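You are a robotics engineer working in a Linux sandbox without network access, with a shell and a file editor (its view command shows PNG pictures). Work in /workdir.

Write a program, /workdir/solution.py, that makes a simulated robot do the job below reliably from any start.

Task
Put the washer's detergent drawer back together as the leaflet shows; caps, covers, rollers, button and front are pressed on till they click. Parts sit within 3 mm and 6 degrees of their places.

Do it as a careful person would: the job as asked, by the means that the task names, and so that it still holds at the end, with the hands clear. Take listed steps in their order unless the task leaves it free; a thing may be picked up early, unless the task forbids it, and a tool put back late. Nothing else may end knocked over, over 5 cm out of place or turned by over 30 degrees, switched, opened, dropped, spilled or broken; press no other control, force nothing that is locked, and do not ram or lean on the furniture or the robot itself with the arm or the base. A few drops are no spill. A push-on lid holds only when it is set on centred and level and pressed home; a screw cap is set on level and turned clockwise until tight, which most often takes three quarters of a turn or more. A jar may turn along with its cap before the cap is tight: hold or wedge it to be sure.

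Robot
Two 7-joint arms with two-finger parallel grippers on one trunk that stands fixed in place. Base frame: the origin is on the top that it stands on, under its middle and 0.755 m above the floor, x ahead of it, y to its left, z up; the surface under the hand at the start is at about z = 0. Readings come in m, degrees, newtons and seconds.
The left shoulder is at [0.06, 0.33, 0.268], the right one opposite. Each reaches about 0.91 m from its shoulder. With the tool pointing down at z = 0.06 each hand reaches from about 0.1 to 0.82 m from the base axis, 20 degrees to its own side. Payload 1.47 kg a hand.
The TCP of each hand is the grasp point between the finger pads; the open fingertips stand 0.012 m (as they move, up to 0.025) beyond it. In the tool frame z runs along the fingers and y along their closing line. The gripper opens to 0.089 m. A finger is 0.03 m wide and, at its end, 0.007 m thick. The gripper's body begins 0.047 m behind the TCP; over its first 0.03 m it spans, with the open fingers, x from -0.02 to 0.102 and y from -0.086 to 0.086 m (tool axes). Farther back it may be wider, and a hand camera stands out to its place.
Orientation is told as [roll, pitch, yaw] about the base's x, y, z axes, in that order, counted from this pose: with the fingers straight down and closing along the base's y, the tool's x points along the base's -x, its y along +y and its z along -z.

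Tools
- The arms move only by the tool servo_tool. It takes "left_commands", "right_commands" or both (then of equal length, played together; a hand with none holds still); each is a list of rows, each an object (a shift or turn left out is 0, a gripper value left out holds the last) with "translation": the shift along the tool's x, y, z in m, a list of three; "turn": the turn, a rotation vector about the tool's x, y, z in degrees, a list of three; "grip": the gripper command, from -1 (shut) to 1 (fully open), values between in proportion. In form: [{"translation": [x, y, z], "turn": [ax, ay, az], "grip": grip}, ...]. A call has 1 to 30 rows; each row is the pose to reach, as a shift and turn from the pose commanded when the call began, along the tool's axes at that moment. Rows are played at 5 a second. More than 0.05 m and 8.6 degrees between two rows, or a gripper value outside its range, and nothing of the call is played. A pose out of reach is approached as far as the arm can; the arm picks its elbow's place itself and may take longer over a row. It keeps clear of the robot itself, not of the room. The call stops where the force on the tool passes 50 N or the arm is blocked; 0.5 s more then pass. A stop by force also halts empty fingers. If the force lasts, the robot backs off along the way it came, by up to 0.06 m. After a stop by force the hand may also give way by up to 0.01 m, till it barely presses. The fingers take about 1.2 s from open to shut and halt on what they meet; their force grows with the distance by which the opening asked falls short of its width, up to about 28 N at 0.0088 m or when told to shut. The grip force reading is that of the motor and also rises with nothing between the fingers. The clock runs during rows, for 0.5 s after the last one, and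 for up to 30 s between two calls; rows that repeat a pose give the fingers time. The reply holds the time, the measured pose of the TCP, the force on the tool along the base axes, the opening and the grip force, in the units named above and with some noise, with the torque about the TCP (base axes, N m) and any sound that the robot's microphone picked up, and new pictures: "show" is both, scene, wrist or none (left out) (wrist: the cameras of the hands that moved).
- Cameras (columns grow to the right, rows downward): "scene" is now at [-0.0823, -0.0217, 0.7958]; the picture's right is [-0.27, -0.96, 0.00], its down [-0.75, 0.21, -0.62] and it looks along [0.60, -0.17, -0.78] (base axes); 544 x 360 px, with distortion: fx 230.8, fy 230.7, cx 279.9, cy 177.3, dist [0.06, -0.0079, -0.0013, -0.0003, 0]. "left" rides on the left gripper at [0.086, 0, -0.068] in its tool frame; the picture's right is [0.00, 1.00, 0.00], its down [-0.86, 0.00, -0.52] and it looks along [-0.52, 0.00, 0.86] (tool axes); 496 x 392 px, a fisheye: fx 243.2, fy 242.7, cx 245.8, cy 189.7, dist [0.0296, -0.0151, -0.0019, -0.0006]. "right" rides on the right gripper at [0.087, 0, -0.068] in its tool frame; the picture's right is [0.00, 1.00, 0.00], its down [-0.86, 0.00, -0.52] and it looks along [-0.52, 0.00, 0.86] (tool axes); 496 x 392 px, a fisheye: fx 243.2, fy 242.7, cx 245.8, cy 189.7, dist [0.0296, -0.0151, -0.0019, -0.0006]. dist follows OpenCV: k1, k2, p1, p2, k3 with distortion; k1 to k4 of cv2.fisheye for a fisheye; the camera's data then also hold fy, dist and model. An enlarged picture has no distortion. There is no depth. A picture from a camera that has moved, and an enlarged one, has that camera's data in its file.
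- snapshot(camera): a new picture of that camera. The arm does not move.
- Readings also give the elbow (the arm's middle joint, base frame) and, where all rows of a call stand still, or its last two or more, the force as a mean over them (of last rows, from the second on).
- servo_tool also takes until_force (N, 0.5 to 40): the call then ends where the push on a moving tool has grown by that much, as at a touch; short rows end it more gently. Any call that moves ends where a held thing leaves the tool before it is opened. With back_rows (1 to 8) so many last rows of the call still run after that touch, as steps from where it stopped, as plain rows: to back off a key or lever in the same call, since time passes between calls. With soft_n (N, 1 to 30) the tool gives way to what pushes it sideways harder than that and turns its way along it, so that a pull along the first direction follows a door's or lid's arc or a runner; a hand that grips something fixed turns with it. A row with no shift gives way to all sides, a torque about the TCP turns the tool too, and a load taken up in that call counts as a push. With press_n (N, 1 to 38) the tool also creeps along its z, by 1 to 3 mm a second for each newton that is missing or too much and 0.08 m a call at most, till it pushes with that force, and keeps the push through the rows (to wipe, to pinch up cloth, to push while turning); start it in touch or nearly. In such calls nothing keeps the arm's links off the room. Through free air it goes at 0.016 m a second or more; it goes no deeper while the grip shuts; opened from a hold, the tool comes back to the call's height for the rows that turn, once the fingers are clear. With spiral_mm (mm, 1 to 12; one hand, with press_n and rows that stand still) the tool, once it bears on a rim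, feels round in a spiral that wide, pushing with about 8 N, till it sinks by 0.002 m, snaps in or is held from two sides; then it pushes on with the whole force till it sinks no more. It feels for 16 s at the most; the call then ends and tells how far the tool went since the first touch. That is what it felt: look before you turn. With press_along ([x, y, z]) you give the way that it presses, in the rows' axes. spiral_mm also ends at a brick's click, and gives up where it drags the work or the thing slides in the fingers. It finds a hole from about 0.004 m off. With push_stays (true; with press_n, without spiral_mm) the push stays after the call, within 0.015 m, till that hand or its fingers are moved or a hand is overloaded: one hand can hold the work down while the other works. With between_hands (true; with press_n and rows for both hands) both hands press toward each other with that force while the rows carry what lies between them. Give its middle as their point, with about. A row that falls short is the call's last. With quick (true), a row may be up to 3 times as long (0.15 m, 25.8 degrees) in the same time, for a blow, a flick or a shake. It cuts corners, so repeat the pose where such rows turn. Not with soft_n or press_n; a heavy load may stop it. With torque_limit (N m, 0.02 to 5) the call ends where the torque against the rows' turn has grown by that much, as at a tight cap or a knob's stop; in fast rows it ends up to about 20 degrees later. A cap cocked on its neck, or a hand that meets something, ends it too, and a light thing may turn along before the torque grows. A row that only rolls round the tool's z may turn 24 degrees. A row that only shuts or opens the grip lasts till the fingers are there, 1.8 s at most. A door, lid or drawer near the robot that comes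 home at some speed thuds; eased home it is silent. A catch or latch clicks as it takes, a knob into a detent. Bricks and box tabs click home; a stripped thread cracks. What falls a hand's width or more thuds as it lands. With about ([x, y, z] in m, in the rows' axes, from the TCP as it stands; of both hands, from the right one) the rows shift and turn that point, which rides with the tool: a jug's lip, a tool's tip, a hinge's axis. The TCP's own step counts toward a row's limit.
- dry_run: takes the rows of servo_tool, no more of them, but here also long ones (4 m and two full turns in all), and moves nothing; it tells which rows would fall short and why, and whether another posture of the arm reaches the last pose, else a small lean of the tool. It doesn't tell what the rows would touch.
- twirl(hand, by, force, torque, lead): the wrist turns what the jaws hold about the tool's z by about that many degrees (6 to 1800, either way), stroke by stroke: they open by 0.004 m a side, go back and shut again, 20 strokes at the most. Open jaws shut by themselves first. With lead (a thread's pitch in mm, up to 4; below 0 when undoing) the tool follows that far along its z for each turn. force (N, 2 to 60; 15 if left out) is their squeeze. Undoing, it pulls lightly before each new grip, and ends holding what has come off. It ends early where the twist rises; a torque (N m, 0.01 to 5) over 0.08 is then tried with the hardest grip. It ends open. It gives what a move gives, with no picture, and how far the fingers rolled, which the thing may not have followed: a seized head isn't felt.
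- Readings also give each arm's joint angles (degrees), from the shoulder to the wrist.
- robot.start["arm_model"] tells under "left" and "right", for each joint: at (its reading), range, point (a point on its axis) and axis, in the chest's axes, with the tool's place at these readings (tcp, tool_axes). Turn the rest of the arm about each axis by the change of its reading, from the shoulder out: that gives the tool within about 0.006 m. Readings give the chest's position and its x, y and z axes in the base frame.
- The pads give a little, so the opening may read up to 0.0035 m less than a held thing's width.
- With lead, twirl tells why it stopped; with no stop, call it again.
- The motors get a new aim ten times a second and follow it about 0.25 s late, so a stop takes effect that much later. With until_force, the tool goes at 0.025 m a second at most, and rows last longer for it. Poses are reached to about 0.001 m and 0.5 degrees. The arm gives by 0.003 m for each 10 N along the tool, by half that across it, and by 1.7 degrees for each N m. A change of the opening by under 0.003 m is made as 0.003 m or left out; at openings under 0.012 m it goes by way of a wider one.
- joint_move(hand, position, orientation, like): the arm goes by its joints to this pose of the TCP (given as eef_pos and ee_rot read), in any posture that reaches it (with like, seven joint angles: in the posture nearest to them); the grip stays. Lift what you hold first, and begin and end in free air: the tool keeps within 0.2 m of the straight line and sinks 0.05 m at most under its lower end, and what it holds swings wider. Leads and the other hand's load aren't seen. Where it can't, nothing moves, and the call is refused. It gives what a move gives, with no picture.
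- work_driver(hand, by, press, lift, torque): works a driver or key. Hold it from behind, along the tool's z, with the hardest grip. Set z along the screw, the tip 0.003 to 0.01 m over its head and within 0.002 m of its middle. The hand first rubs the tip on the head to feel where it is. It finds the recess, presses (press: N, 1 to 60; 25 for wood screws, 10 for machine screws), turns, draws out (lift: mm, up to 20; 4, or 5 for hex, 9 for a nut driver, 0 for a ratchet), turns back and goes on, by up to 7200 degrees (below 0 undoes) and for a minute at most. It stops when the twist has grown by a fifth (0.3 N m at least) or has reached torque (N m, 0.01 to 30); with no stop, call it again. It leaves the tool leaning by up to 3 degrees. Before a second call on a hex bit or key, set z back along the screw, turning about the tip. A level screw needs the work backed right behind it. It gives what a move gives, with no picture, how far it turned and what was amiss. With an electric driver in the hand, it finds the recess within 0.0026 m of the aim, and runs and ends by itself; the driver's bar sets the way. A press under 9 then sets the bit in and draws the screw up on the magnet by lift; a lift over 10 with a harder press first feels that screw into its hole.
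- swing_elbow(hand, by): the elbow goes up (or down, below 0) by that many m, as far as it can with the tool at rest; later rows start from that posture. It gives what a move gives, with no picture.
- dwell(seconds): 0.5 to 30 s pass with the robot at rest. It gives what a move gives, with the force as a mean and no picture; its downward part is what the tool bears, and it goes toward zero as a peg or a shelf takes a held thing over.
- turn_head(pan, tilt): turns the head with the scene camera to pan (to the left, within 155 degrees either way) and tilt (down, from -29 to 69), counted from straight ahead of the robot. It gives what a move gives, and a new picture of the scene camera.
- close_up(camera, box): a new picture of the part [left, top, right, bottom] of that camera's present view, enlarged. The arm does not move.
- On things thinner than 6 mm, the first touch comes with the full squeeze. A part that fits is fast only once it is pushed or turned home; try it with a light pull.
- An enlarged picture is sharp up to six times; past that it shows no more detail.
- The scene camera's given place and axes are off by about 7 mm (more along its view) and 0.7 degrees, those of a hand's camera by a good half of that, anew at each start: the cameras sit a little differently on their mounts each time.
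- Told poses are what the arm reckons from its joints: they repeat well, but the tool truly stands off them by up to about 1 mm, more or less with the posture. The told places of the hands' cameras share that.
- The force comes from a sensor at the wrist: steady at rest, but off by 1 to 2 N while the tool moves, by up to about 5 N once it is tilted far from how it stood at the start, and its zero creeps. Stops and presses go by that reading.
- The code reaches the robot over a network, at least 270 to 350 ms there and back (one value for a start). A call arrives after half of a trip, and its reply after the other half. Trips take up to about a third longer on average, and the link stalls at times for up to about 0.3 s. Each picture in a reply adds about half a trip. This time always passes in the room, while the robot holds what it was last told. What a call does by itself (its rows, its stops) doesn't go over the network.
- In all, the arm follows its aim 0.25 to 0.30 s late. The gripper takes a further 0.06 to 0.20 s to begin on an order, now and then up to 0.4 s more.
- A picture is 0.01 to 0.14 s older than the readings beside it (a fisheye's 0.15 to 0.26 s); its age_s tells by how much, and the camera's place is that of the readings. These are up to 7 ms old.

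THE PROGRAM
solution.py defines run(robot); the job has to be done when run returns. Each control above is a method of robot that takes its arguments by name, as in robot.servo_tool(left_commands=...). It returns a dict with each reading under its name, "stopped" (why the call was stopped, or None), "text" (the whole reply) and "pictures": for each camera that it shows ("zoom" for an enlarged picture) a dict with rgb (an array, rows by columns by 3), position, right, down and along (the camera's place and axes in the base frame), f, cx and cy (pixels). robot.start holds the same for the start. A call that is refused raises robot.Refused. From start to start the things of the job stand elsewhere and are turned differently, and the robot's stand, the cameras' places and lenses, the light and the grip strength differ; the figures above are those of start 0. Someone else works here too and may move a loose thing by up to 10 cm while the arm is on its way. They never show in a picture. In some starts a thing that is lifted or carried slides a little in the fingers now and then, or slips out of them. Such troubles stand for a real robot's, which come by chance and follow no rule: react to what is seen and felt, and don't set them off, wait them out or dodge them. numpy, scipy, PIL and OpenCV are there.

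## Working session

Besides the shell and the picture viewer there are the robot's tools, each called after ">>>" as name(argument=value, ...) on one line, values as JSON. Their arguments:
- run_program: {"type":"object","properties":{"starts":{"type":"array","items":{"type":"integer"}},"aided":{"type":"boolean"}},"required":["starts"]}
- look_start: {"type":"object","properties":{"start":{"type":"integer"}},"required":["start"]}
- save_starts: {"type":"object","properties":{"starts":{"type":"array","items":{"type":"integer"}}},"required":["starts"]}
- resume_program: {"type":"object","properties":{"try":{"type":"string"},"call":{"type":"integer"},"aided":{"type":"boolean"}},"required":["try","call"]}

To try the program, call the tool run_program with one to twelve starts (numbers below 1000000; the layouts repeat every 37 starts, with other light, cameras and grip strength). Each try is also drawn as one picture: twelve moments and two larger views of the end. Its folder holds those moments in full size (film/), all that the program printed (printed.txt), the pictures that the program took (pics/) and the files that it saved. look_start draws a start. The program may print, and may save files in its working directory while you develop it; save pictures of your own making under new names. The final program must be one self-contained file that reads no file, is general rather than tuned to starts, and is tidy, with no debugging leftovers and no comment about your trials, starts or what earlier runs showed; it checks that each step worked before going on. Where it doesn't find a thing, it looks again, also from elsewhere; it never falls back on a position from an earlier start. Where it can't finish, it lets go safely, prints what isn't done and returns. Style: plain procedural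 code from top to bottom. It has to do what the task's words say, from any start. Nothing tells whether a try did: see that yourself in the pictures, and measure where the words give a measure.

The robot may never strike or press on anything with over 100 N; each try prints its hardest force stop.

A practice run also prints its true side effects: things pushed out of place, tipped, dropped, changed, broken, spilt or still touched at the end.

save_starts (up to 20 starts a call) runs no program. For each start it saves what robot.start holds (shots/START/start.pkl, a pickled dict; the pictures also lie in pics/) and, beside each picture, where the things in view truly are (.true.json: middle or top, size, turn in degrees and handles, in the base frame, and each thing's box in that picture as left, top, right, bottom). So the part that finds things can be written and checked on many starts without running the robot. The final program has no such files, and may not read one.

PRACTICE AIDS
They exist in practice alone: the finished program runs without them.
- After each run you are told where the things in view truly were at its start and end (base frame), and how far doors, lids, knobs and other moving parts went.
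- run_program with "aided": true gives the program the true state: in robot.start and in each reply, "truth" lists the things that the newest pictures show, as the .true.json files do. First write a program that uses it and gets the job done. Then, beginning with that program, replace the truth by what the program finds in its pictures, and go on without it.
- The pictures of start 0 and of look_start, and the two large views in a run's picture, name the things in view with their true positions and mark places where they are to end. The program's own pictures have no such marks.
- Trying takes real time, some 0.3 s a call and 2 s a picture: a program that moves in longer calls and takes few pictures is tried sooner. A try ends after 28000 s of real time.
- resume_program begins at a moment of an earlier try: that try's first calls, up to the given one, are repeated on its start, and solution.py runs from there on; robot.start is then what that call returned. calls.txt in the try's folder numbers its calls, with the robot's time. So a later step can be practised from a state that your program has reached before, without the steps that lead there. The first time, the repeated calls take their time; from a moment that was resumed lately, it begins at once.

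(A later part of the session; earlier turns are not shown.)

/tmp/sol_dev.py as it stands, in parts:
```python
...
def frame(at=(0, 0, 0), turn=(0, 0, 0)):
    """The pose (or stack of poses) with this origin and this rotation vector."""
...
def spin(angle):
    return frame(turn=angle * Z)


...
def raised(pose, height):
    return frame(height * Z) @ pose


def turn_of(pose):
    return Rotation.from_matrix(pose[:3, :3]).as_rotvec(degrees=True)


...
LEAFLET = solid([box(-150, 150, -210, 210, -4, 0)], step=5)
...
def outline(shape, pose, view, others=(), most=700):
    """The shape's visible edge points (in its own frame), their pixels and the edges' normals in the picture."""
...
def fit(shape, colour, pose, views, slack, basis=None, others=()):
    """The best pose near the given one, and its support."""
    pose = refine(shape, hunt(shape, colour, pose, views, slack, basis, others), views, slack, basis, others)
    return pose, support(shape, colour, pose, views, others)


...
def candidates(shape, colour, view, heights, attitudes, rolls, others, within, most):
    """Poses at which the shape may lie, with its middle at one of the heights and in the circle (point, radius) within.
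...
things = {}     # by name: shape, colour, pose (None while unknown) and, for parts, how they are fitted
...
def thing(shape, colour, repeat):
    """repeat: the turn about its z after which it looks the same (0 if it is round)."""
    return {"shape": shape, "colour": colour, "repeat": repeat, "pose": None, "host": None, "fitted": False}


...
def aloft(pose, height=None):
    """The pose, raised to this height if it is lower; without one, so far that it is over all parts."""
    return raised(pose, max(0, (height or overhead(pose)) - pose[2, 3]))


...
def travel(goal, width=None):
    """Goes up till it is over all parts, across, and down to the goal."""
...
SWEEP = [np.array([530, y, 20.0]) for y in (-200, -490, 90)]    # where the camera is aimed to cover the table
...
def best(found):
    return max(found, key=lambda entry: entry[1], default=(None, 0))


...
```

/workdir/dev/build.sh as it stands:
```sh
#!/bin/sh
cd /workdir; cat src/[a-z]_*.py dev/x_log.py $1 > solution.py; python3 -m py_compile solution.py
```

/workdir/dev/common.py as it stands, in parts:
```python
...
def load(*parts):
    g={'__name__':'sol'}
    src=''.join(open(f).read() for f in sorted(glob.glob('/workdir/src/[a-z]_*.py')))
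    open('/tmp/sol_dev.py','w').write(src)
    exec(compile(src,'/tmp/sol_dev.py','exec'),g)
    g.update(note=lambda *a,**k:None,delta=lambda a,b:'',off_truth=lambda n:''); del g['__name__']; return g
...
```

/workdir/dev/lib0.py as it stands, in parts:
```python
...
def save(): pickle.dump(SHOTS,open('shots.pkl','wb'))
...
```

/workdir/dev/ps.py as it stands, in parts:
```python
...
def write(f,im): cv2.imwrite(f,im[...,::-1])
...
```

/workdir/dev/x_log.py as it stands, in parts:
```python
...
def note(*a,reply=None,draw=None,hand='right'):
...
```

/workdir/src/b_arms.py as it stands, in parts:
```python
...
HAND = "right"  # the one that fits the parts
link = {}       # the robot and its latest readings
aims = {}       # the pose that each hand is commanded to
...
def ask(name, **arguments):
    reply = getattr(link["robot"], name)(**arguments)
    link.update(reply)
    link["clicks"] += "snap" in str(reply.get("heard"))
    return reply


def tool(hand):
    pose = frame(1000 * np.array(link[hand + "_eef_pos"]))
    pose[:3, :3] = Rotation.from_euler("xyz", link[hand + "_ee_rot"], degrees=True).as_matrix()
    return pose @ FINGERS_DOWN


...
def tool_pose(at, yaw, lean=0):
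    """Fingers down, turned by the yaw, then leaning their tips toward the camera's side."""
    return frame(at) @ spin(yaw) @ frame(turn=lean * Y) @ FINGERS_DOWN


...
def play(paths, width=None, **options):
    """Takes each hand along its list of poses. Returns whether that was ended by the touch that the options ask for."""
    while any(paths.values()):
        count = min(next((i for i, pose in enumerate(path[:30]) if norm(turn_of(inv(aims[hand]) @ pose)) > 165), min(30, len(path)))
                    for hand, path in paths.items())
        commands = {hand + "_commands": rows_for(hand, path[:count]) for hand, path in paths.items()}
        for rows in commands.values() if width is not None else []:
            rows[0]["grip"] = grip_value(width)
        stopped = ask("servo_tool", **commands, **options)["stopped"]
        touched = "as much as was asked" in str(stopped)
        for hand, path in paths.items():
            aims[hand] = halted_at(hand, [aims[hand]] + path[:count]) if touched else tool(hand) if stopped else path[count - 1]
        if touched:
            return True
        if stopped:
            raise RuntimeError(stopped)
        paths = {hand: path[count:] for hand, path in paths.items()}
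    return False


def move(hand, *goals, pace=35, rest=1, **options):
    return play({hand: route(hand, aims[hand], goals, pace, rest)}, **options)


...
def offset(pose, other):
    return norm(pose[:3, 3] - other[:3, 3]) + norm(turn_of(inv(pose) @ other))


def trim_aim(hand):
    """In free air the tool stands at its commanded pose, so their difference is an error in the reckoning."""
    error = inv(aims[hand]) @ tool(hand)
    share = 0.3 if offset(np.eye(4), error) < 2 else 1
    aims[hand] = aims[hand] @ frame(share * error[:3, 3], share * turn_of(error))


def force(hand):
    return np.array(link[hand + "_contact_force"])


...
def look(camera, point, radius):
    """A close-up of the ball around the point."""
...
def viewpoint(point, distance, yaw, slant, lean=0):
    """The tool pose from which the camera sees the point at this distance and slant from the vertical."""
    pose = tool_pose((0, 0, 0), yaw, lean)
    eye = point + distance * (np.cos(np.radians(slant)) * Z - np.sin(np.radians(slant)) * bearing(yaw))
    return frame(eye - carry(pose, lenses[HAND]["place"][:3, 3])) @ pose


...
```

```bash
cd /workdir; cat > src/h_leaflet.py <<'E'


# ---------------------------------------------------------------------------------- the leaflet

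# The leaflet is a board on a foot. Its x runs down the page to the foot, its z out of the page.
LEAFLET_PLACE = frame((255, 0, 133), 60 * Y)    # upright, in the free space between the arms
SIDES = {"left": 1, "right": -1}


def search_leaflet(camera, point, slopes, heights):
    """The pose at which the camera sees most of the leaflet's board near the point, at about one of these slopes; else None."""
    view, found = look(camera, point, 380), []
    attitudes = [spin(yaw) @ frame(turn=slope * Y) for slope in slopes for yaw in range(-48, 49, 6)]
    for pose in candidates(LEAFLET, "white", view, heights, lambda sight: attitudes, [0], (), (point, 260), 5):
        for slack in [20, 20, 20, 5, 5, 5], [6, 6, 6, 2, 2, 2]:
            pose, seen = fit(LEAFLET, "white", pose, [view], slack)
        if abs(pose[2, 3] - np.mean(heights)) < 40:
            found.append((pose, seen * min(1, len(outline(LEAFLET, pose, view)[0]) / (0.5 * len(LEAFLET["points"])))))
    pose, seen = best(found)
    things["leaflet"]["pose"] = pose if seen > 0.65 else None
    note("leaflet", [round(entry[1], 2) for entry in found], pose is not None and (pose[:3, 3].round(), turn_of(pose).round()), draw=(view, ["leaflet"]))
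    return things["leaflet"]["pose"]


def beside_leaflet(hand, board, gap):
    """The tool pose at which the sides of both open fingers stand this far from the board's edge."""
    return board @ tool_pose((45, SIDES[hand] * (225 + gap), -6), 90)


def move_beside(start, end, count, **options):
    """Moves both hands from one (board's pose, gap) to another in so many rows."""
    change = inv(start[0]) @ end[0]
    shares = np.minimum(1, np.arange(1, count + 3) / count)
    way = [(start[0] @ frame(share * change[:3, 3], share * turn_of(change)), start[1] + share * (end[1] - start[1])) for share in shares]
    return play({hand: [beside_leaflet(hand, *step) for step in way] for hand in SIDES}, **options)


def stand_leaflet_up(board):
    """Takes the fallen leaflet between both hands, lifts it off the work and stands it upright between the arms."""
    gap, above = 35, board @ frame(60 * Z)
    for hand in SIDES:
        move(hand, aloft(beside_leaflet(hand, above, gap), 330), width=70)
        trim_aim(hand)
        if move(hand, beside_leaflet(hand, above, gap), pace=5, until_force=8):
            raise RuntimeError("a hand has met something over it")
    if move_beside((above, gap), (board, gap), 12, until_force=6):
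        raise RuntimeError("a hand has met something beside it")
    idle = {hand: force(hand) for hand in SIDES}
    move_beside((board, gap), (board, -12), 20, until_force=5)
    gap = norm(aims["left"][:3, 3] - aims["right"][:3, 3]) / 2 - 225
    note("touched", gap)
    if abs(gap) > 9:
        raise RuntimeError("it isn't between the hands")
    over = frame((400, 0, 285))
    square = frame(turn=-np.degrees(np.arcsin(board[2, 0])) * Y)
    for goal in board, raised(board, 25), raised(board, 115), over @ square, over @ frame(turn=60 * Y), raised(LEAFLET_PLACE, 110), raised(LEAFLET_PLACE, 30):
        start, change = board, inv(board) @ goal
        count = 5 if goal is board else int(np.ceil(max(norm(change[:3, 3]) / 45, norm(turn_of(change)) / 18)))
        for share in np.arange(1, count + 1) / count:
            squeeze = np.mean([side * (force(hand) - idle[hand]) @ board[:3, 1] for hand, side in SIDES.items()])
            if gap < -14:
                raise RuntimeError("it has slipped from between the hands")
            step = start @ frame(share * change[:3, 3], share * turn_of(change)), gap - 0.15 * np.clip(10 - squeeze, -12, 8)
            note("carry", round(squeeze, 1), round(gap, 1), board[:3, 3].round(), force("left"), force("right"), link["left_elbow"], link["right_elbow"])
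            move_beside((board, gap), step, 4)
            board, gap = step
    move_beside((board, gap), (raised(board, -60), gap), 20, until_force=4)
    board = raised(board, np.mean([aims[hand][2, 3] - beside_leaflet(hand, board, gap)[2, 3] for hand in SIDES]))
    note("stood", board[:3, 3].round(), force("left"), force("right"))
    move_beside((board, gap), (board, 12), 10)
    move_beside((board, 12), (board, 35), 2)
    move_beside((board, 35), (raised(board @ frame(70 * Z), 150), 35), 6)


def park(hand):
    """Takes the hand up and aside, out of the head's view of the work."""
    spot = np.array([430, SIDES[hand] * 500, 340])
    move(hand, aloft(aims[hand], spot[2]), tool_pose(spot, 180), pace=42)
    trim_aim(hand)


def clear_leaflet():
    """Notes where the leaflet stands. If it has fallen over the work, stands it up first."""
    things["leaflet"] = thing(LEAFLET, "white", 180)
    work, spot = SWEEP[0] + 90 * Z, LEAFLET_PLACE[:3, 3] - 200 * Y
    fallen = (-25, -35, -45), (105, 135)
    for _ in range(4):
        board = search_leaflet("scene", work, *fallen)
        if board is None:
            travel(viewpoint(spot, 450, 180, 45, -19))
            if search_leaflet(HAND, spot, (60,), (133,)) is not None:
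                return
            travel(viewpoint(work, 430, 180, 5))
            board = search_leaflet(HAND, work, *fallen)
            if board is None:
                return
            park(HAND)
        try:
            stand_leaflet_up(board)
            spot = LEAFLET_PLACE[:3, 3] - 50 * Y
        except RuntimeError as mishap:
            print(f"leaflet: {mishap}")
            play({hand: [frame(share * side * Y) @ aims[hand] for share in range(5, 35, 5)] for hand, side in SIDES.items()})
        for hand in SIDES:
            park(hand)
E
python3 - <<'E'
p='/workdir/src/b_arms.py'; s=open(p).read()
s=s.replace('''        stopped = ask("servo_tool", **commands, **options)["stopped"]
        touched''','''        stopped = ask("servo_tool", **commands, **options)["stopped"]
        if not stopped and "out of reach" in link["text"] and any(offset(path[count - 1], tool(hand)) > 4 for hand, path in paths.items()):
            stopped = "the arm has fallen short"
        touched''')
open(p,'w').write(s)
E
dev/build.sh dev/x_stop.py; cat > dev/x_stop.py <<'E'
def calibrate_cameras():
    raise RuntimeError('end of test')
E
dev/build.sh dev/x_stop.py
```

```text
(no output)
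```

>>> run_program(starts=[7,24,18,19], aided=true)

```text
start 7: the program ran to its end; ended at 131 s after 50 calls; force stops 0; side effects: none; picture: runs/022_start7/film.png
truly, at the start (base frame, m): detergent drawer middle [0.586, -0.28, 0.024], turned 79.0 degrees; liquid gate middle [0.58, -0.636, 0.035], turned 93.0 degrees; powder baffle middle [0.576, -0.556, 0.035], turned 93.0 degrees; prewash divider middle [0.575, -0.485, 0.037], turned 92.0 degrees; bleach cup middle [0.53, -0.039, 0.031], turned 90.0 degrees; softener cup middle [0.525, 0.033, 0.031], turned 90.0 degrees; yellow siphon cap middle [0.543, 0.107, 0.036], turned 90.0 degrees; yellow cup cover middle [0.628, -0.036, 0.018], turned 90.0 degrees; guide roller middle [0.641, -0.56, 0.012], turned 93.0 degrees; blue siphon cap middle [0.487, 0.107, 0.036], turned 90.0 degrees; blue cup cover middle [0.628, 0.037, 0.018], turned 90.0 degrees; release button middle [0.62, 0.115, 0.019], turned 90.0 degrees; drawer front panel middle [0.508, -0.564, 0.04], turned 93.0 degrees; green drying tray middle [0.56, 0.045, 0.006], turned 90.0 degrees; detergent drawer leaflet middle [0.643, -0.239, 0.097], turned 104.0 degrees
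truly, at the end (base frame, m): detergent drawer middle [0.586, -0.28, 0.024], turned 79.0 degrees; liquid gate middle [0.58, -0.636, 0.035], turned 93.0 degrees; powder baffle middle [0.576, -0.556, 0.035], turned 93.0 degrees; prewash divider middle [0.574, -0.482, 0.035], turned 93.0 degrees; bleach cup middle [0.53, -0.038, 0.031], turned 89.0 degrees; softener cup middle [0.525, 0.033, 0.031], turned 90.0 degrees; yellow siphon cap middle [0.543, 0.107, 0.036], turned 90.0 degrees; yellow cup cover middle [0.628, -0.036, 0.018], turned 90.0 degrees; guide roller middle [0.641, -0.56, 0.012], turned 93.0 degrees; blue siphon cap middle [0.487, 0.107, 0.036], turned 90.0 degrees; blue cup cover middle [0.628, 0.037, 0.018], turned 90.0 degrees; guide roller middle [0.638, -0.496, 0.012], turned 93.0 degrees; release button middle [0.62, 0.115, 0.019], turned 90.0 degrees; drawer front panel middle [0.508, -0.564, 0.04], turned 93.0 degrees; detergent drawer leaflet middle [0.2, -0.001, 0.133], turned 91.0 degrees; green drying tray middle [0.56, 0.045, 0.006], turned 90.0 degrees
Stopped: end of test
Not fitted: red divider, grey divider, teal divider, blue cup, yellow cup, blue cap, yellow cap, blue cover, yellow cover, button, left roller, right roller, front

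start 24: the program ran to its end; ended at 184 s after 65 calls; force stops 1, the hardest at 54 N; side effects: soap drawer leaflet is still touched; picture: runs/022_start24/film.png
truly, at the start (base frame, m): liquid gate middle [0.565, -0.589, 0.035], turned 96.0 degrees; powder baffle middle [0.557, -0.509, 0.035], turned 96.0 degrees; prewash divider middle [0.55, -0.434, 0.035], turned 96.0 degrees; bleach cup middle [0.525, 0.01, 0.031], turned 90.0 degrees; softener cup middle [0.525, 0.083, 0.031], turned 90.0 degrees; yellow siphon cap middle [0.543, 0.157, 0.036], turned 90.0 degrees; yellow cup cover middle [0.628, 0.014, 0.018], turned 90.0 degrees; guide roller middle [0.623, -0.509, 0.012], turned 96.0 degrees; blue siphon cap middle [0.487, 0.157, 0.036], turned 90.0 degrees; blue cup cover middle [0.628, 0.087, 0.018], turned 90.0 degrees; guide roller middle [0.616, -0.446, 0.012], turned 96.0 degrees; release button middle [0.62, 0.165, 0.019], turned 90.0 degrees; drawer front panel middle [0.49, -0.521, 0.04], turned 96.0 degrees; green drying tray middle [0.56, 0.095, 0.006], turned 90.0 degrees; detergent drawer leaflet middle [0.537, -0.174, 0.109], turned 122.0 degrees
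truly, at the end (base frame, m): detergent drawer middle [0.608, -0.204, 0.024], turned 118.0 degrees; liquid gate middle [0.565, -0.589, 0.035], turned 96.0 degrees; powder baffle middle [0.557, -0.509, 0.035], turned 96.0 degrees; prewash divider middle [0.55, -0.434, 0.035], turned 96.0 degrees; bleach cup middle [0.525, 0.01, 0.031], turned 90.0 degrees; softener cup middle [0.526, 0.083, 0.031], turned 90.0 degrees; yellow siphon cap middle [0.543, 0.157, 0.036], turned 90.0 degrees; yellow cup cover middle [0.628, 0.014, 0.018], turned 90.0 degrees; guide roller middle [0.623, -0.509, 0.012], turned 96.0 degrees; blue siphon cap middle [0.487, 0.157, 0.036], turned 90.0 degrees; blue cup cover middle [0.628, 0.087, 0.018], turned 90.0 degrees; guide roller middle [0.616, -0.446, 0.012], turned 96.0 degrees; release button middle [0.62, 0.165, 0.019], turned 90.0 degrees; drawer front panel middle [0.49, -0.521, 0.04], turned 96.0 degrees; detergent drawer leaflet middle [0.167, 0.039, 0.076], turned 95.0 degrees; juice jug middle [-0.028, 0.168, 0.065], turned 174.0 degrees
leaflet: it has slipped from between the hands
leaflet: stopped in row 4 (left hand): the force on the tool passed its limit at 54 N (the readings are from after the stop); the commanded pose is now the measured one
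Stopped: stopped in row 6 (left hand): the held thing left the tool; the commanded pose is now the measured one
Not fitted: red divider, grey divider, teal divider, blue cup, yellow cup, blue cap, yellow cap, blue cover, yellow cover, button, left roller, right roller, front

start 18: the program ran to its end; ended at 131 s after 49 calls; force stops 0; side effects: none; picture: runs/022_start18/film.png
truly, at the start (base frame, m): liquid gate middle [0.573, -0.642, 0.035], turned 89.0 degrees; powder baffle middle [0.575, -0.562, 0.035], turned 89.0 degrees; prewash divider middle [0.577, -0.487, 0.035], turned 89.0 degrees; bleach cup middle [0.529, -0.011, 0.031], turned 91.0 degrees; softener cup middle [0.527, 0.061, 0.031], turned 91.0 degrees; yellow siphon cap middle [0.543, 0.136, 0.036], turned 91.0 degrees; yellow cup cover middle [0.632, -0.005, 0.018], turned 91.0 degrees; guide roller middle [0.64, -0.57, 0.012], turned 89.0 degrees; blue siphon cap middle [0.487, 0.135, 0.036], turned 91.0 degrees; blue cup cover middle [0.63, 0.068, 0.018], turned 91.0 degrees; release button middle [0.62, 0.146, 0.019], turned 91.0 degrees; drawer front panel middle [0.507, -0.566, 0.04], turned 88.0 degrees; detergent drawer leaflet middle [0.526, -0.238, 0.094], turned 95.0 degrees; green drying tray middle [0.562, 0.074, 0.006], turned 91.0 degrees
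truly, at the end (base frame, m): detergent drawer middle [0.59, -0.258, 0.024], turned 79.0 degrees; liquid gate middle [0.573, -0.642, 0.035], turned 89.0 degrees; powder baffle middle [0.575, -0.562, 0.035], turned 89.0 degrees; prewash divider middle [0.577, -0.487, 0.035], turned 89.0 degrees; bleach cup middle [0.529, -0.011, 0.031], turned 91.0 degrees; softener cup middle [0.527, 0.061, 0.031], turned 91.0 degrees; yellow siphon cap middle [0.543, 0.136, 0.036], turned 91.0 degrees; yellow cup cover middle [0.632, -0.005, 0.018], turned 91.0 degrees; guide roller middle [0.64, -0.57, 0.012], turned 89.0 degrees; blue siphon cap middle [0.487, 0.135, 0.036], turned 91.0 degrees; blue cup cover middle [0.63, 0.068, 0.018], turned 91.0 degrees; guide roller middle [0.641, -0.506, 0.012], turned 89.0 degrees; release button middle [0.62, 0.146, 0.019], turned 91.0 degrees; drawer front panel middle [0.507, -0.566, 0.04], turned 88.0 degrees; detergent drawer leaflet middle [0.224, -0.001, 0.133], turned 90.0 degrees; green drying tray middle [0.562, 0.074, 0.006], turned 91.0 degrees
Stopped: end of test
Not fitted: red divider, grey divider, teal divider, blue cup, yellow cup, blue cap, yellow cap, blue cover, yellow cover, button, left roller, right roller, front

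start 19: the program ran to its end; ended at 82 s after 25 calls; force stops 0; side effects: none; picture: runs/022_start19/film.png
truly, at the start (base frame, m): detergent drawer middle [0.521, -0.227, 0.024], turned 90.0 degrees; liquid gate middle [0.497, -0.629, 0.035], turned 86.0 degrees; powder baffle middle [0.503, -0.55, 0.035], turned 86.0 degrees; prewash divider middle [0.509, -0.475, 0.035], turned 86.0 degrees; bleach cup middle [0.475, -0.04, 0.031], turned 90.0 degrees; softener cup middle [0.475, 0.033, 0.031], turned 90.0 degrees; yellow siphon cap middle [0.493, 0.107, 0.036], turned 90.0 degrees; yellow cup cover middle [0.578, -0.036, 0.018], turned 90.0 degrees; guide roller middle [0.568, -0.561, 0.012], turned 86.0 degrees; blue siphon cap middle [0.437, 0.107, 0.036], turned 90.0 degrees; blue cup cover middle [0.578, 0.037, 0.018], turned 90.0 degrees; guide roller middle [0.572, -0.498, 0.012], turned 86.0 degrees; release button middle [0.57, 0.115, 0.019], turned 90.0 degrees; drawer front panel middle [0.435, -0.549, 0.04], turned 86.0 degrees; green drying tray middle [0.51, 0.045, 0.006], turned 90.0 degrees; green drying tray middle [0.503, -0.555, 0.009], turned 86.0 degrees
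truly, at the end (base frame, m): detergent drawer middle [0.521, -0.227, 0.024], turned 90.0 degrees; liquid gate middle [0.497, -0.629, 0.035], turned 86.0 degrees; powder baffle middle [0.503, -0.55, 0.035], turned 86.0 degrees; prewash divider middle [0.509, -0.475, 0.035], turned 86.0 degrees; bleach cup middle [0.475, -0.04, 0.031], turned 90.0 degrees; softener cup middle [0.475, 0.033, 0.031], turned 90.0 degrees; yellow siphon cap middle [0.493, 0.107, 0.036], turned 90.0 degrees; yellow cup cover middle [0.578, -0.036, 0.018], turned 90.0 degrees; guide roller middle [0.568, -0.561, 0.012], turned 86.0 degrees; blue siphon cap middle [0.437, 0.107, 0.036], turned 90.0 degrees; blue cup cover middle [0.578, 0.037, 0.018], turned 90.0 degrees; guide roller middle [0.572, -0.498, 0.012], turned 86.0 degrees; release button middle [0.57, 0.115, 0.019], turned 90.0 degrees; drawer front panel middle [0.435, -0.549, 0.04], turned 86.0 degrees; green drying tray middle [0.503, -0.555, 0.009], turned 86.0 degrees; detergent drawer leaflet middle [0.259, -0.242, 0.133], turned 89.0 degrees
leaflet: the arm has fallen short
leaflet: the arm has fallen short
leaflet: the arm has fallen short
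leaflet: the arm has fallen short
Stopped: end of test
Not fitted: red divider, grey divider, teal divider, blue cup, yellow cup, blue cap, yellow cap, blue cover, yellow cover, button, left roller, right roller, front
```

```bash
cd /workdir; for r in runs/022*; do echo == $r; cut -c1-200 $r/log.txt | grep -v "carry" ; done; grep carry runs/022_start24/log.txt;  grep carry runs/022_start7/log.txt
```

```text
== runs/022_start18
6 12 leaflet [1.0, 1.0, 1.0, 0.89, 1.0] (array([ 520., -237.,  121.]), array([  3., -47.,   5.])) <d1>
12 47 touched 0.04
41 107 stood [255.   0. 137.] [ 1.6  4.9 -1.7] [-0.1 -5.7 -0.8]
47 125 leaflet [0.47, 0.28, 0.31] (array([ 427., -174.,   84.]), array([  1., -27.,   1.])) <d2>
49 131 leaflet [0.91, 0.91, 0.91, 0.4, 0.55] (array([240.,   1., 139.]), array([-0., 60.,  0.])) <d3>
== runs/022_start19
6 12 leaflet [0.67, 0.57, 0.67, 0.56, 0.56] (array([ 776., -182.,  133.]), array([ -2., -27.,  -1.])) <d1>
7 TEXT left hand out of reach, approached as far as the arm can: row 17 (row 17: the arm is stretched; short by 0.011 m and 2.0 degrees)
11 30 leaflet [0.66, 0.56, 0.68, 0.62, 0.64] (array([ 780., -181.,  130.]), array([ -3., -27.,  -2.])) <d2>
12 TEXT left hand out of reach, approached as far as the arm can: row 17 (row 17: the arm is stretched; short by 0.01 m and 2.0 degrees)
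16 47 leaflet [0.66, 0.65, 0.57, 0.64, 0.58] (array([ 767., -183.,  140.]), array([ -0., -25.,   0.])) <d3>
17 TEXT left hand out of reach, approached as far as the arm can: row 16 (row 16: the arm is stretched; short by 0.007 m and 1.0 degrees)
21 65 leaflet [0.68, 0.56, 0.68, 0.56, 0.57] (array([ 777., -182.,  132.]), array([ -2., -27.,  -1.])) <d4>
22 TEXT left hand out of reach, approached as far as the arm can: row 17 (row 17: the arm is stretched; short by 0.009 m and 1.0 degrees)
== runs/022_start24
5 10 leaflet [0.9, 1.0, 1.0, 0.9, 0.69] (array([ 525., -173.,  146.]), array([ 17., -39.,  29.])) <d1>
11 42 touched -0.19
33 94 leaflet [0.62, 0.7, 0.45, 0.51, 0.63] (array([ 448., -118.,   85.]), array([  6., -25.,   8.])) <d2>
41 132 touched 1.92
64 STOP stopped in row 4 (left hand): the force on the tool passed its limit at 54 N (the readings are from after the stop); the commanded pose is now the measured one
65 STOP stopped in row 6 (left hand): the held thing left the tool; the commanded pose is now the measured one
== runs/022_start7
6 11 leaflet [1.0, 1.0, 1.0, 1.0, 0.93] (array([ 643., -237.,  118.]), array([  4., -30.,  14.])) <d1>
13 46 touched -0.07
42 106 stood [255.  -0. 145.] [-0.1  3.4 -0.9] [-0.1 -3.6  0.8]
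48 124 leaflet [0.4, 0.41, 0.38, 0.38, 0.38] (array([ 366., -275.,  128.]), array([  2., -39.,   1.])) <d2>
50 130 leaflet [0.89, 0.89, 0.89, 0.47, 0.55] (array([212.,  -1., 130.]), array([-1., 60.,  0.])) <d3>
11 42 carry 0.8 -0.2 [ 525. -173.  146.] [-0.4  0.1  0.5] [ 0.2 -1.2  1.1] [0.0319, 0.205, 0.5372] [0.2091, -0.3581, 0.5241]
12 45 carry 3.2 -1.4 [ 525. -173.  146.] [-1.9  2.4  1.5] [ 1.3 -2.8  0.8] [0.0321, 0.204, 0.5362] [0.2091, -0.3581, 0.5241]
13 47 carry 3.6 -2.4 [ 525. -173.  146.] [-2.2  2.6  1.9] [ 1.2 -3.5  1.6] [0.032, 0.2031, 0.5361] [0.2091, -0.3581, 0.5241]
14 49 carry 5.0 -3.4 [ 525. -173.  146.] [-2.9  3.7  2.1] [ 2.2 -4.5  1.8] [0.032, 0.2031, 0.5361] [0.2091, -0.3581, 0.5241]
15 51 carry 6.7 -4.1 [ 525. -173.  146.] [-4.4  4.8  2.7] [ 3.1 -5.8  1.5] [0.0319, 0.2009, 0.5349] [0.2078, -0.358, 0.5251]
16 53 carry 8.4 -4.6 [ 525. -173.  146.] [-5.6  6.2  3.5] [ 4.2 -7.   1.1] [0.0319, 0.2, 0.5339] [0.2078, -0.358, 0.5251]
17 56 carry 8.4 -4.9 [ 525. -173.  171.] [-4.5  6.9 -0.6] [ 4.1 -7.4 -0.4] [0.0341, 0.214, 0.5411] [0.196, -0.3548, 0.5311]
18 58 carry 8.5 -5.1 [ 525. -173.  216.] [-4.6  6.7 -0.7] [ 4.2 -7.7 -0.5] [0.041, 0.2389, 0.551] [0.1769, -0.3499, 0.541]
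19 60 carry 9.5 -5.3 [ 525. -173.  261.] [-5.4  7.6 -0.8] [ 4.8 -8.3 -0.4] [0.0429, 0.2531, 0.5549] [0.1619, -0.3479, 0.5471]
20 62 carry 9.6 -5.4 [ 500. -138.  266.] [-4.5  7.9 -0.6] [ 4.  -9.2 -0.2] [-0.012, 0.2709, 0.5509] [0.1081, -0.3329, 0.562]
21 64 carry 0.2 -5.4 [ 475. -104.  270.] [-0.1 -0.4  0.4] [-0.4 -0.8  1.2] [-0.0522, 0.2891, 0.5409] [0.052, -0.32, 0.5651]
22 66 carry 0.2 -6.6 [450. -69. 275.] [-0.1 -0.4  0.4] [-0.4 -1.   1.1] [-0.076, 0.311, 0.5317] [-0.007, -0.3009, 0.557]
23 68 carry 0.2 -7.8 [425. -35. 280.] [-0.2 -0.6  0.5] [-0.4 -1.1  1.1] [-0.0918, 0.3349, 0.524] [-0.071, -0.2689, 0.5281]
24 70 carry 0.1 -9.0 [400.   0. 285.] [-0.4 -0.7  0.4] [-0.2 -1.1  1. ] [-0.102, 0.3609, 0.5159] [-0.1319, -0.2411, 0.4771]
25 72 carry 0.0 -10.2 [400.   0. 285.] [-0.1 -0.4  0.2] [-0.3 -0.7  0.4] [-0.0491, 0.3649, 0.543] [-0.0799, -0.2361, 0.514]
26 75 carry -0.2 -11.4 [400.   0. 285.] [-0.2 -0.3  0.1] [-0.1 -0.1  0.1] [0.011, 0.3501, 0.5609] [-0.014, -0.2499, 0.5449]
27 77 carry -0.4 -12.6 [400.   0. 285.] [-0.5 -0.4  0. ] [ 0.2  0.3 -0.1] [0.074, 0.3292, 0.5651] [0.064, -0.287, 0.5629]
28 79 carry -0.4 -13.8 [400.   0. 285.] [-0.3 -0.1 -0.1] [0.8 0.6 0.1] [0.1409, 0.308, 0.554] [0.147, -0.338, 0.553]
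41 132 carry 0.6 1.9 [ 448. -118.   85.] [-0.3  0.7  0.7] [-0.3 -0.7  0.5] [0.106, 0.3002, 0.5609] [0.141, -0.3609, 0.5531]
42 135 carry 2.7 0.7 [ 448. -118.   85.] [-0.5  2.4  0.8] [ 0.1 -3.1 -0.2] [0.106, 0.3002, 0.5609] [0.1408, -0.36, 0.5531]
43 137 carry 4.6 -0.4 [ 448. -118.   85.] [-1.2  4.5  0. ] [ 0.7 -4.7 -0.3] [0.106, 0.3002, 0.5609] [0.1408, -0.36, 0.5531]
44 139 carry 6.8 -1.2 [ 448. -118.   85.] [-1.7  6.7  2.4] [ 0.6 -6.6 -0.6] [0.106, 0.3002, 0.5609] [0.1408, -0.36, 0.5531]
45 141 carry 6.8 -1.7 [ 448. -118.   85.] [-1.7  6.8  2.3] [ 0.6 -6.5 -0.5] [0.106, 0.3002, 0.5609] [0.1408, -0.36, 0.5531]
46 143 carry 7.0 -2.2 [ 448. -118.   85.] [-1.3  6.8  0.9] [ 1.3 -7.1 -0.6] [0.106, 0.3002, 0.5609] [0.1408, -0.36, 0.5531]
47 145 carry 8.3 -2.6 [ 448. -118.  110.] [-2.1  8.1  0.1] [ 1.5 -8.3 -1.1] [0.088, 0.3051, 0.5629] [0.1191, -0.336, 0.56]
48 147 carry 8.6 -2.8 [ 448. -118.  155.] [-1.8  8.3 -0.1] [ 1.2 -8.7 -1.2] [0.0599, 0.3148, 0.5649] [0.0841, -0.2969, 0.563]
49 150 carry 9.8 -3.1 [ 448. -118.  200.] [-2.3  9.5 -0.4] [  0.8 -10.   -1.3] [0.0401, 0.3229, 0.5648] [0.0569, -0.265, 0.559]
50 152 carry 9.3 -3.1 [436. -89. 221.] [-1.6  9.  -0.8] [ 0.9 -9.7 -1.3] [0.012, 0.3379, 0.5621] [0.0188, -0.231, 0.5459]
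51 154 carry 10.7 -3.2 [424. -59. 243.] [-1.4 10.4 -0.6] [  0.8 -11.1  -1.6] [-0.01, 0.3529, 0.556] [-0.0191, -0.204, 0.526]
52 156 carry 9.6 -3.1 [412. -30. 264.] [-0.8  9.2 -1.2] [  0.3 -10.1  -1.1] [-0.032, 0.3679, 0.5489] [-0.0521, -0.1828, 0.5011]
53 158 carry 10.2 -3.1 [400.   0. 285.] [-0.6  9.9 -1.1] [  0.  -10.8  -1.2] [-0.049, 0.381, 0.5401] [-0.0778, -0.171, 0.4789]
54 160 carry 8.8 -3.1 [400.   0. 285.] [-0.7  8.8 -1.3] [ 0.1 -9.1 -1.5] [0.0102, 0.363, 0.5602] [-0.015, -0.188, 0.519]
55 162 carry 9.8 -3.3 [400.   0. 285.] [-0.5 10.1 -1.1] [ 0.3 -9.7 -1.5] [0.0719, 0.3358, 0.565] [0.056, -0.2269, 0.547]
56 164 carry 9.2 -3.3 [400.   0. 285.] [-0.3  9.6 -1.4] [ 0.8 -9.1 -1.6] [0.1361, 0.3091, 0.5549] [0.1279, -0.243, 0.545]
57 167 carry 9.8 -3.4 [400.   0. 285.] [-0.4 10.3 -1.2] [ 1.  -9.4 -1.4] [0.197, 0.2889, 0.5289] [0.1903, -0.1999, 0.5019]
58 169 carry -0.4 -3.5 [400.   0. 285.] [-0.8  0.3 -0.5] [1.9 1.  0.7] [0.2509, 0.276, 0.49] [0.245, -0.193, 0.4569]
59 171 carry -0.4 -4.7 [364.   0. 275.] [-0.7  0.4 -0.6] [2.  0.9 0.7] [0.223, 0.2811, 0.512] [0.2121, -0.1859, 0.4788]
60 173 carry -0.4 -5.9 [328.   0. 264.] [-0.8  0.3 -0.8] [2.1 0.8 0.8] [0.1971, 0.287, 0.5291] [0.183, -0.1901, 0.5011]
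61 175 carry -0.2 -7.1 [291.   0. 254.] [-0.4  0.3 -0.2] [2.  0.6 0.9] [0.171, 0.2941, 0.5418] [0.155, -0.204, 0.5201]
62 177 carry 0.6 -8.3 [255.   0. 243.] [2.3 2.3 0.7] [1.9 0.9 0.9] [0.1471, 0.302, 0.5508] [0.1308, -0.229, 0.539]
63 179 carry -0.2 -9.5 [255.   0. 203.] [1.3 0.7 1. ] [2.  0.9 0.8] [0.1649, 0.2939, 0.5439] [0.1442, -0.1991, 0.5221]
13 46 carry 0.6 -0.1 [ 643. -237.  118.] [-0.2  0.2 -0.5] [-0.3 -0.2 -1. ] [0.2501, 0.2541, 0.4841] [0.2569, -0.3771, 0.4869]
14 48 carry 2.7 -1.3 [ 643. -237.  118.] [-0.5  2.6 -0.2] [-0.2 -2.  -1. ] [0.25, 0.253, 0.484] [0.2569, -0.3761, 0.486]
15 50 carry 4.7 -2.4 [ 643. -237.  118.] [-2.2  4.7  0.8] [ 0.7 -3.4 -1.4] [0.25, 0.253, 0.484] [0.2569, -0.376, 0.487]
16 52 carry 5.1 -3.2 [ 643. -237.  118.] [-2.1  4.8  0.8] [ 0.8 -4.1 -1.8] [0.25, 0.253, 0.484] [0.2569, -0.376, 0.487]
17 54 carry 6.4 -3.9 [ 643. -237.  118.] [-2.5  6.1  1.2] [ 1.7 -5.2 -1.6] [0.251, 0.2531, 0.4829] [0.2562, -0.3761, 0.4871]
18 56 carry 6.3 -4.5 [ 643. -237.  118.] [-2.4  6.   1.1] [ 1.6 -5.2 -1.7] [0.251, 0.2531, 0.4829] [0.2562, -0.3761, 0.4871]
19 58 carry 6.7 -5.0 [ 643. -237.  143.] [-2.   6.5 -1.7] [ 1.4 -5.6 -2.4] [0.2439, 0.2551, 0.49] [0.248, -0.3728, 0.4949]
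20 60 carry 7.8 -5.5 [ 643. -237.  188.] [-2.1  7.4 -1.8] [ 1.5 -6.9 -2.3] [0.2319, 0.259, 0.4998] [0.2341, -0.368, 0.5061]
21 63 carry 8.5 -5.8 [ 643. -237.  233.] [-2.6  8.2 -2.1] [ 2.3 -7.3 -2.1] [0.2231, 0.261, 0.5081] [0.2229, -0.3651, 0.515]
22 65 carry 8.5 -6.1 [ 613. -207.  239.] [-2.1  8.3 -1.9] [ 1.6 -7.5 -2.3] [0.1901, 0.2809, 0.531] [0.186, -0.3509, 0.5371]
23 67 carry 9.2 -6.3 [ 582. -177.  246.] [-2.5  8.9 -1.8] [ 1.8 -8.2 -2.1] [0.1529, 0.295, 0.5489] [0.148, -0.3408, 0.5519]
24 69 carry 9.5 -6.4 [ 552. -148.  252.] [-1.7  9.4 -1.7] [ 1.1 -8.5 -2.3] [0.112, 0.302, 0.56] [0.1098, -0.3339, 0.561]
25 71 carry 9.3 -6.5 [ 522. -118.  259.] [-1.5  9.1 -1.6] [ 1.1 -8.6 -2.6] [0.0701, 0.3049, 0.565] [0.07, -0.3292, 0.566]
26 73 carry 11.0 -6.6 [491. -89. 265.] [-1.4 10.8 -1.6] [  0.9 -10.3  -2.6] [0.0299, 0.3102, 0.564] [0.0302, -0.324, 0.564]
27 75 carry 12.1 -6.4 [461. -59. 272.] [-0.9 12.1 -1.6] [  0.4 -11.3  -2.6] [-0.0099, 0.316, 0.5569] [-0.01, -0.3178, 0.557]
28 77 carry 12.3 -6.1 [430. -30. 278.] [-0.6 12.  -1.6] [  0.5 -11.8  -2.4] [-0.044, 0.3291, 0.5471] [-0.0502, -0.312, 0.5439]
29 79 carry 13.2 -5.8 [400.   0. 285.] [-0.2 12.9 -1.6] [ -0.1 -12.6  -2.3] [-0.0781, 0.3438, 0.532] [-0.0871, -0.3099, 0.5261]
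30 81 carry 10.5 -5.3 [400.   0. 285.] [-0.3 10.3 -1.7] [ 0.2 -9.9 -1.8] [-0.025, 0.34, 0.553] [-0.0329, -0.31, 0.5499]
31 83 carry 11.2 -5.2 [400.   0. 285.] [-0.2 10.7 -1.7] [  0.2 -11.   -0.9] [0.033, 0.3309, 0.564] [0.0291, -0.312, 0.5641]
32 85 carry 10.4 -5.0 [400.   0. 285.] [-0.2  9.7 -1.5] [  0.3 -10.3  -0.7] [0.0941, 0.321, 0.5639] [0.093, -0.317, 0.5641]
33 87 carry 10.2 -5.0 [400.   0. 285.] [ 0.   9.4 -1.3] [  0.2 -10.1  -0.7] [0.154, 0.312, 0.5501] [0.1551, -0.3209, 0.5499]
34 89 carry 10.1 -5.0 [400.   0. 285.] [ 0.3  9.3 -1.7] [  0.  -10.1  -0.4] [0.2089, 0.3061, 0.5248] [0.21, -0.324, 0.525]
35 91 carry 11.9 -4.9 [400.   0. 285.] [ 0.2 11.1 -1.5] [  0.1 -11.9  -0.5] [0.2531, 0.303, 0.493] [0.2571, -0.324, 0.491]
36 93 carry 11.9 -4.7 [364.   0. 275.] [ 0.2 10.8 -1.5] [  0.  -12.1  -0.5] [0.225, 0.3049, 0.5139] [0.2289, -0.3241, 0.513]
37 95 carry 12.2 -4.4 [328.   0. 264.] [ 0.4 11.3 -1.4] [  0.2 -12.4  -0.6] [0.1979, 0.3082, 0.5311] [0.2011, -0.3231, 0.53]
38 97 carry 11.7 -4.0 [291.   0. 254.] [ 0.  10.7 -1.4] [  0.4 -11.9  -0.4] [0.172, 0.3099, 0.5429] [0.175, -0.3219, 0.5429]
39 99 carry 11.0 -3.8 [255.   0. 243.] [ 0.3  9.9 -1.6] [  0.  -11.2  -0.6] [0.1461, 0.3131, 0.5523] [0.1478, -0.3191, 0.5519]
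40 101 carry 10.8 -3.7 [255.  -0. 203.] [ 0.3  9.7 -1.8] [ -0.3 -11.1  -0.4] [0.1659, 0.3089, 0.545] [0.1681, -0.32, 0.5451]
```

View /workdir/runs/022_start24/film.png

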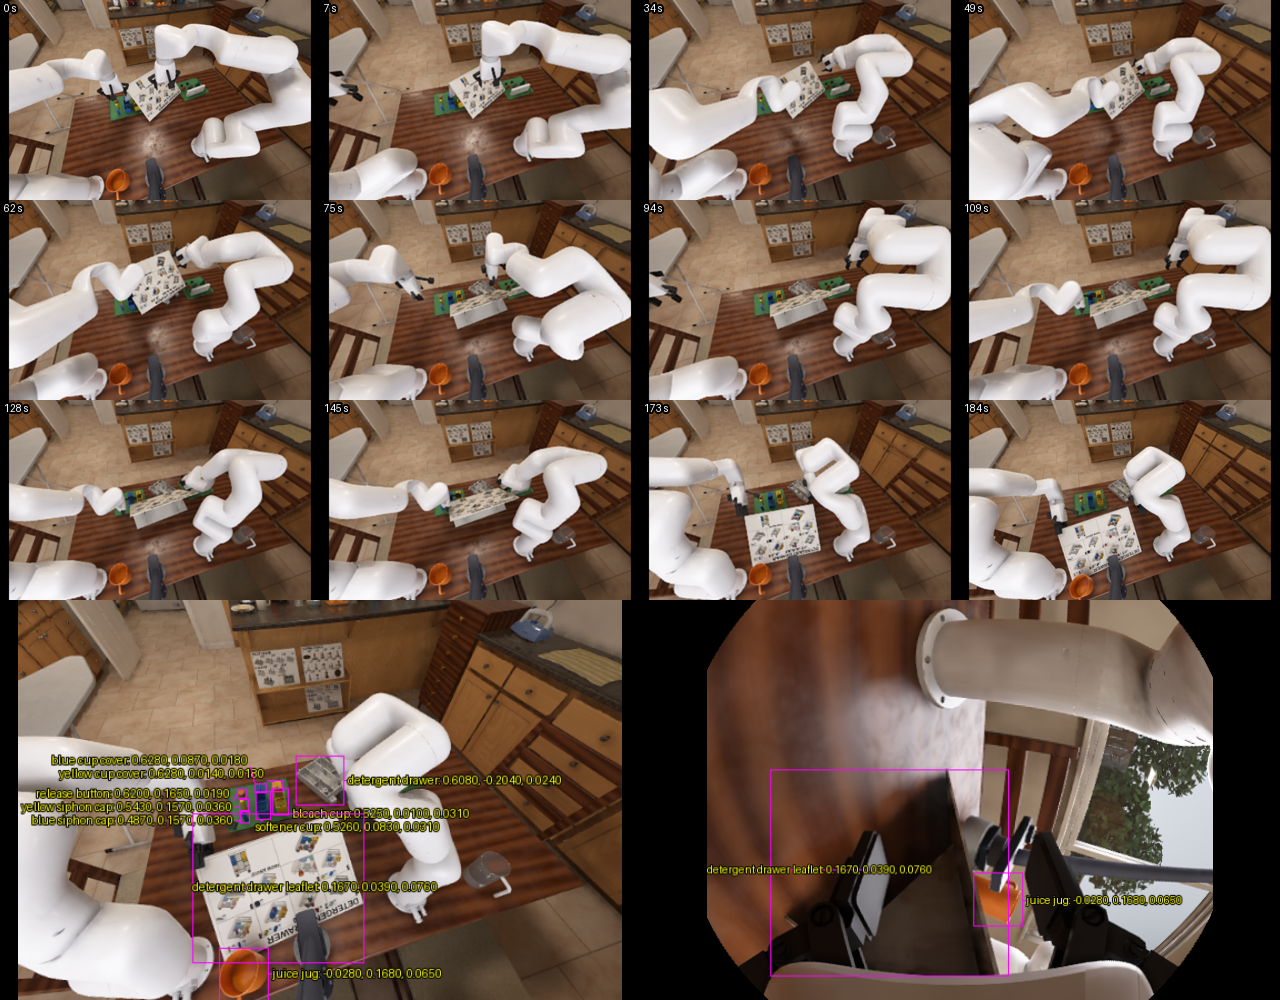

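```bash
cd /workdir; grep -n "between_hands" runs/*/solution.py | head; python3 - <<'E'
import pickle
start,calls=pickle.load(open('/workdir/runs/022_start24/calls.pkl','rb'))[:2]
for i in range(17,23):
    r=calls[i][2]; print(i+1,r['time_s'],r.get('heard'),r['left_eef_pos'],r['right_eef_pos'],r['left_ee_rot'],r['right_ee_rot'],r['left_moment'],r['right_moment'],r['left_joint angles'],r['right_joint angles'])
for i,c in enumerate(calls):
    if isinstance(c[2],dict) and c[2].get('heard'): print(i+1,c[2]['heard'])
E
cat runs/020_start3/log.txt | cut -c1-200 | head -30; cat runs/019_start3/log.txt | cut -c1-200 | head -30; python3 - <<'E'
from PIL import Image
import glob
fs=sorted(glob.glob('/workdir/runs/022_start24/film/*'))[3:6]+['/workdir/runs/022_start24/d001.png','/workdir/runs/022_start24/d002.png','/workdir/runs/022_start19/d001.png']
ims=[Image.open(f) for f in fs]
w,h=640,420
o=Image.new('RGB',(w*3,h*2))
for k,i in enumerate(ims): o.paste(i,(k%3*w,k//3*h))
o.save('/workdir/dev/a.png')
E
```

```text
18 57.6 None [0.4393, 0.0344, 0.2581] [0.6772, -0.3454, 0.2209] [-41.9, -5.8, 122.8] [-41.9, -5.0, 122.1] [0.15, 0.13, -0.02] [-0.06, 0.09, -0.07] [-44.2, -14.5, 94.4, 118.2, -31.2, 64.0, 5.7] [-12.0, 13.4, 4.9, 112.9, 54.7, 34.2, 10.9]
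19 59.7 None [0.4398, 0.034, 0.3033] [0.6773, -0.3457, 0.2651] [-41.9, -5.8, 122.7] [-41.9, -5.1, 122.0] [0.17, 0.13, -0.06] [-0.06, 0.12, -0.13] [-36.0, -12.1, 86.6, 113.3, -32.2, 70.4, 2.9] [-11.7, 10.1, 3.7, 110.5, 49.5, 38.3, 17.5]
20 61.8 None [0.4388, 0.0779, 0.3042] [0.6322, -0.3266, 0.2742] [-41.6, -4.8, 116.3] [-42.0, -4.0, 115.5] [0.24, 0.21, -0.1] [-0.07, 0.07, 0.01] [-11.5, -22.0, 55.7, 126.6, -26.7, 57.7, -8.8] [-9.0, -0.8, 5.1, 123.6, 49.4, 29.5, 24.1]
21 64.0 None [0.4378, 0.1144, 0.3076] [0.5844, -0.2989, 0.2836] [-41.4, -3.0, 109.6] [-41.8, -2.9, 109.6] [0.03, 0.06, 0.0] [0.03, 0.07, 0.07] [-2.9, -30.3, 41.7, 137.1, -22.2, 47.0, -20.6] [-7.6, -11.8, 9.4, 135.3, 44.9, 22.3, 36.8]
22 66.1 None [0.4383, 0.1509, 0.3074] [0.5364, -0.274, 0.2919] [-41.3, -2.1, 103.1] [-41.5, -1.9, 103.2] [0.04, 0.07, 0.01] [0.07, 0.07, 0.09] [3.0, -35.8, 30.3, 145.6, -20.1, 38.9, -32.1] [-10.8, -23.5, 17.9, 145.2, 37.8, 19.2, 54.1]
23 68.2 None [0.4378, 0.1846, 0.3085] [0.4865, -0.2468, 0.3003] [-41.3, -1.1, 96.6] [-41.8, -1.0, 96.5] [0.06, 0.07, 0.04] [0.08, 0.07, 0.12] [8.3, -40.3, 19.0, 152.1, -18.7, 32.8, -44.2] [-15.0, -37.7, 28.3, 152.7, 34.3, 22.0, 70.9]cat: runs/020_start3/log.txt: No such file or directory
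cat: runs/019_start3/log.txt: No such file or directory
```

```bash
cd /workdir; ls runs/019* runs/020*; cat runs/019_start3/printed.txt | head; cat runs/020_start3/printed.txt | head
```

```text
runs/019_start3:
pics

runs/020_start3:
calls.txt
film
film.png
pics
printed.txt
solution.py
[0.6005, -0.1132, 0.1399] [1.1, 0.1, 0.9] None
[0.5748, -0.1222, 0.1401] [0.8, 0.4, 0.1] None
[0.5498, -0.1296, 0.1394] [-0.1, 0.1, 0.0] None
[0.5251, -0.138, 0.14] [0.4, 0.3, 0.9] None
[0.4998, -0.1461, 0.1402] [1.2, 0.6, 1.6] None
[0.4746, -0.1546, 0.1396] [1.0, 0.5, 1.6] None
[0.451, -0.1626, 0.1405] [1.1, -0.3, 1.3] None
[0.4246, -0.1709, 0.1397] [1.8, 0.5, 2.0] None
[{'name': 'detergent drawer leaflet', 'centre': [0.229, -0.193, 0.086], 'size': [0.42, 0.193, 0.265], 'yaw': 97.0, 'tilt': 104, 'foot_top_z': [-0.039, 0.212]}]cat: runs/019_start3/printed.txt: No such file or directory
```

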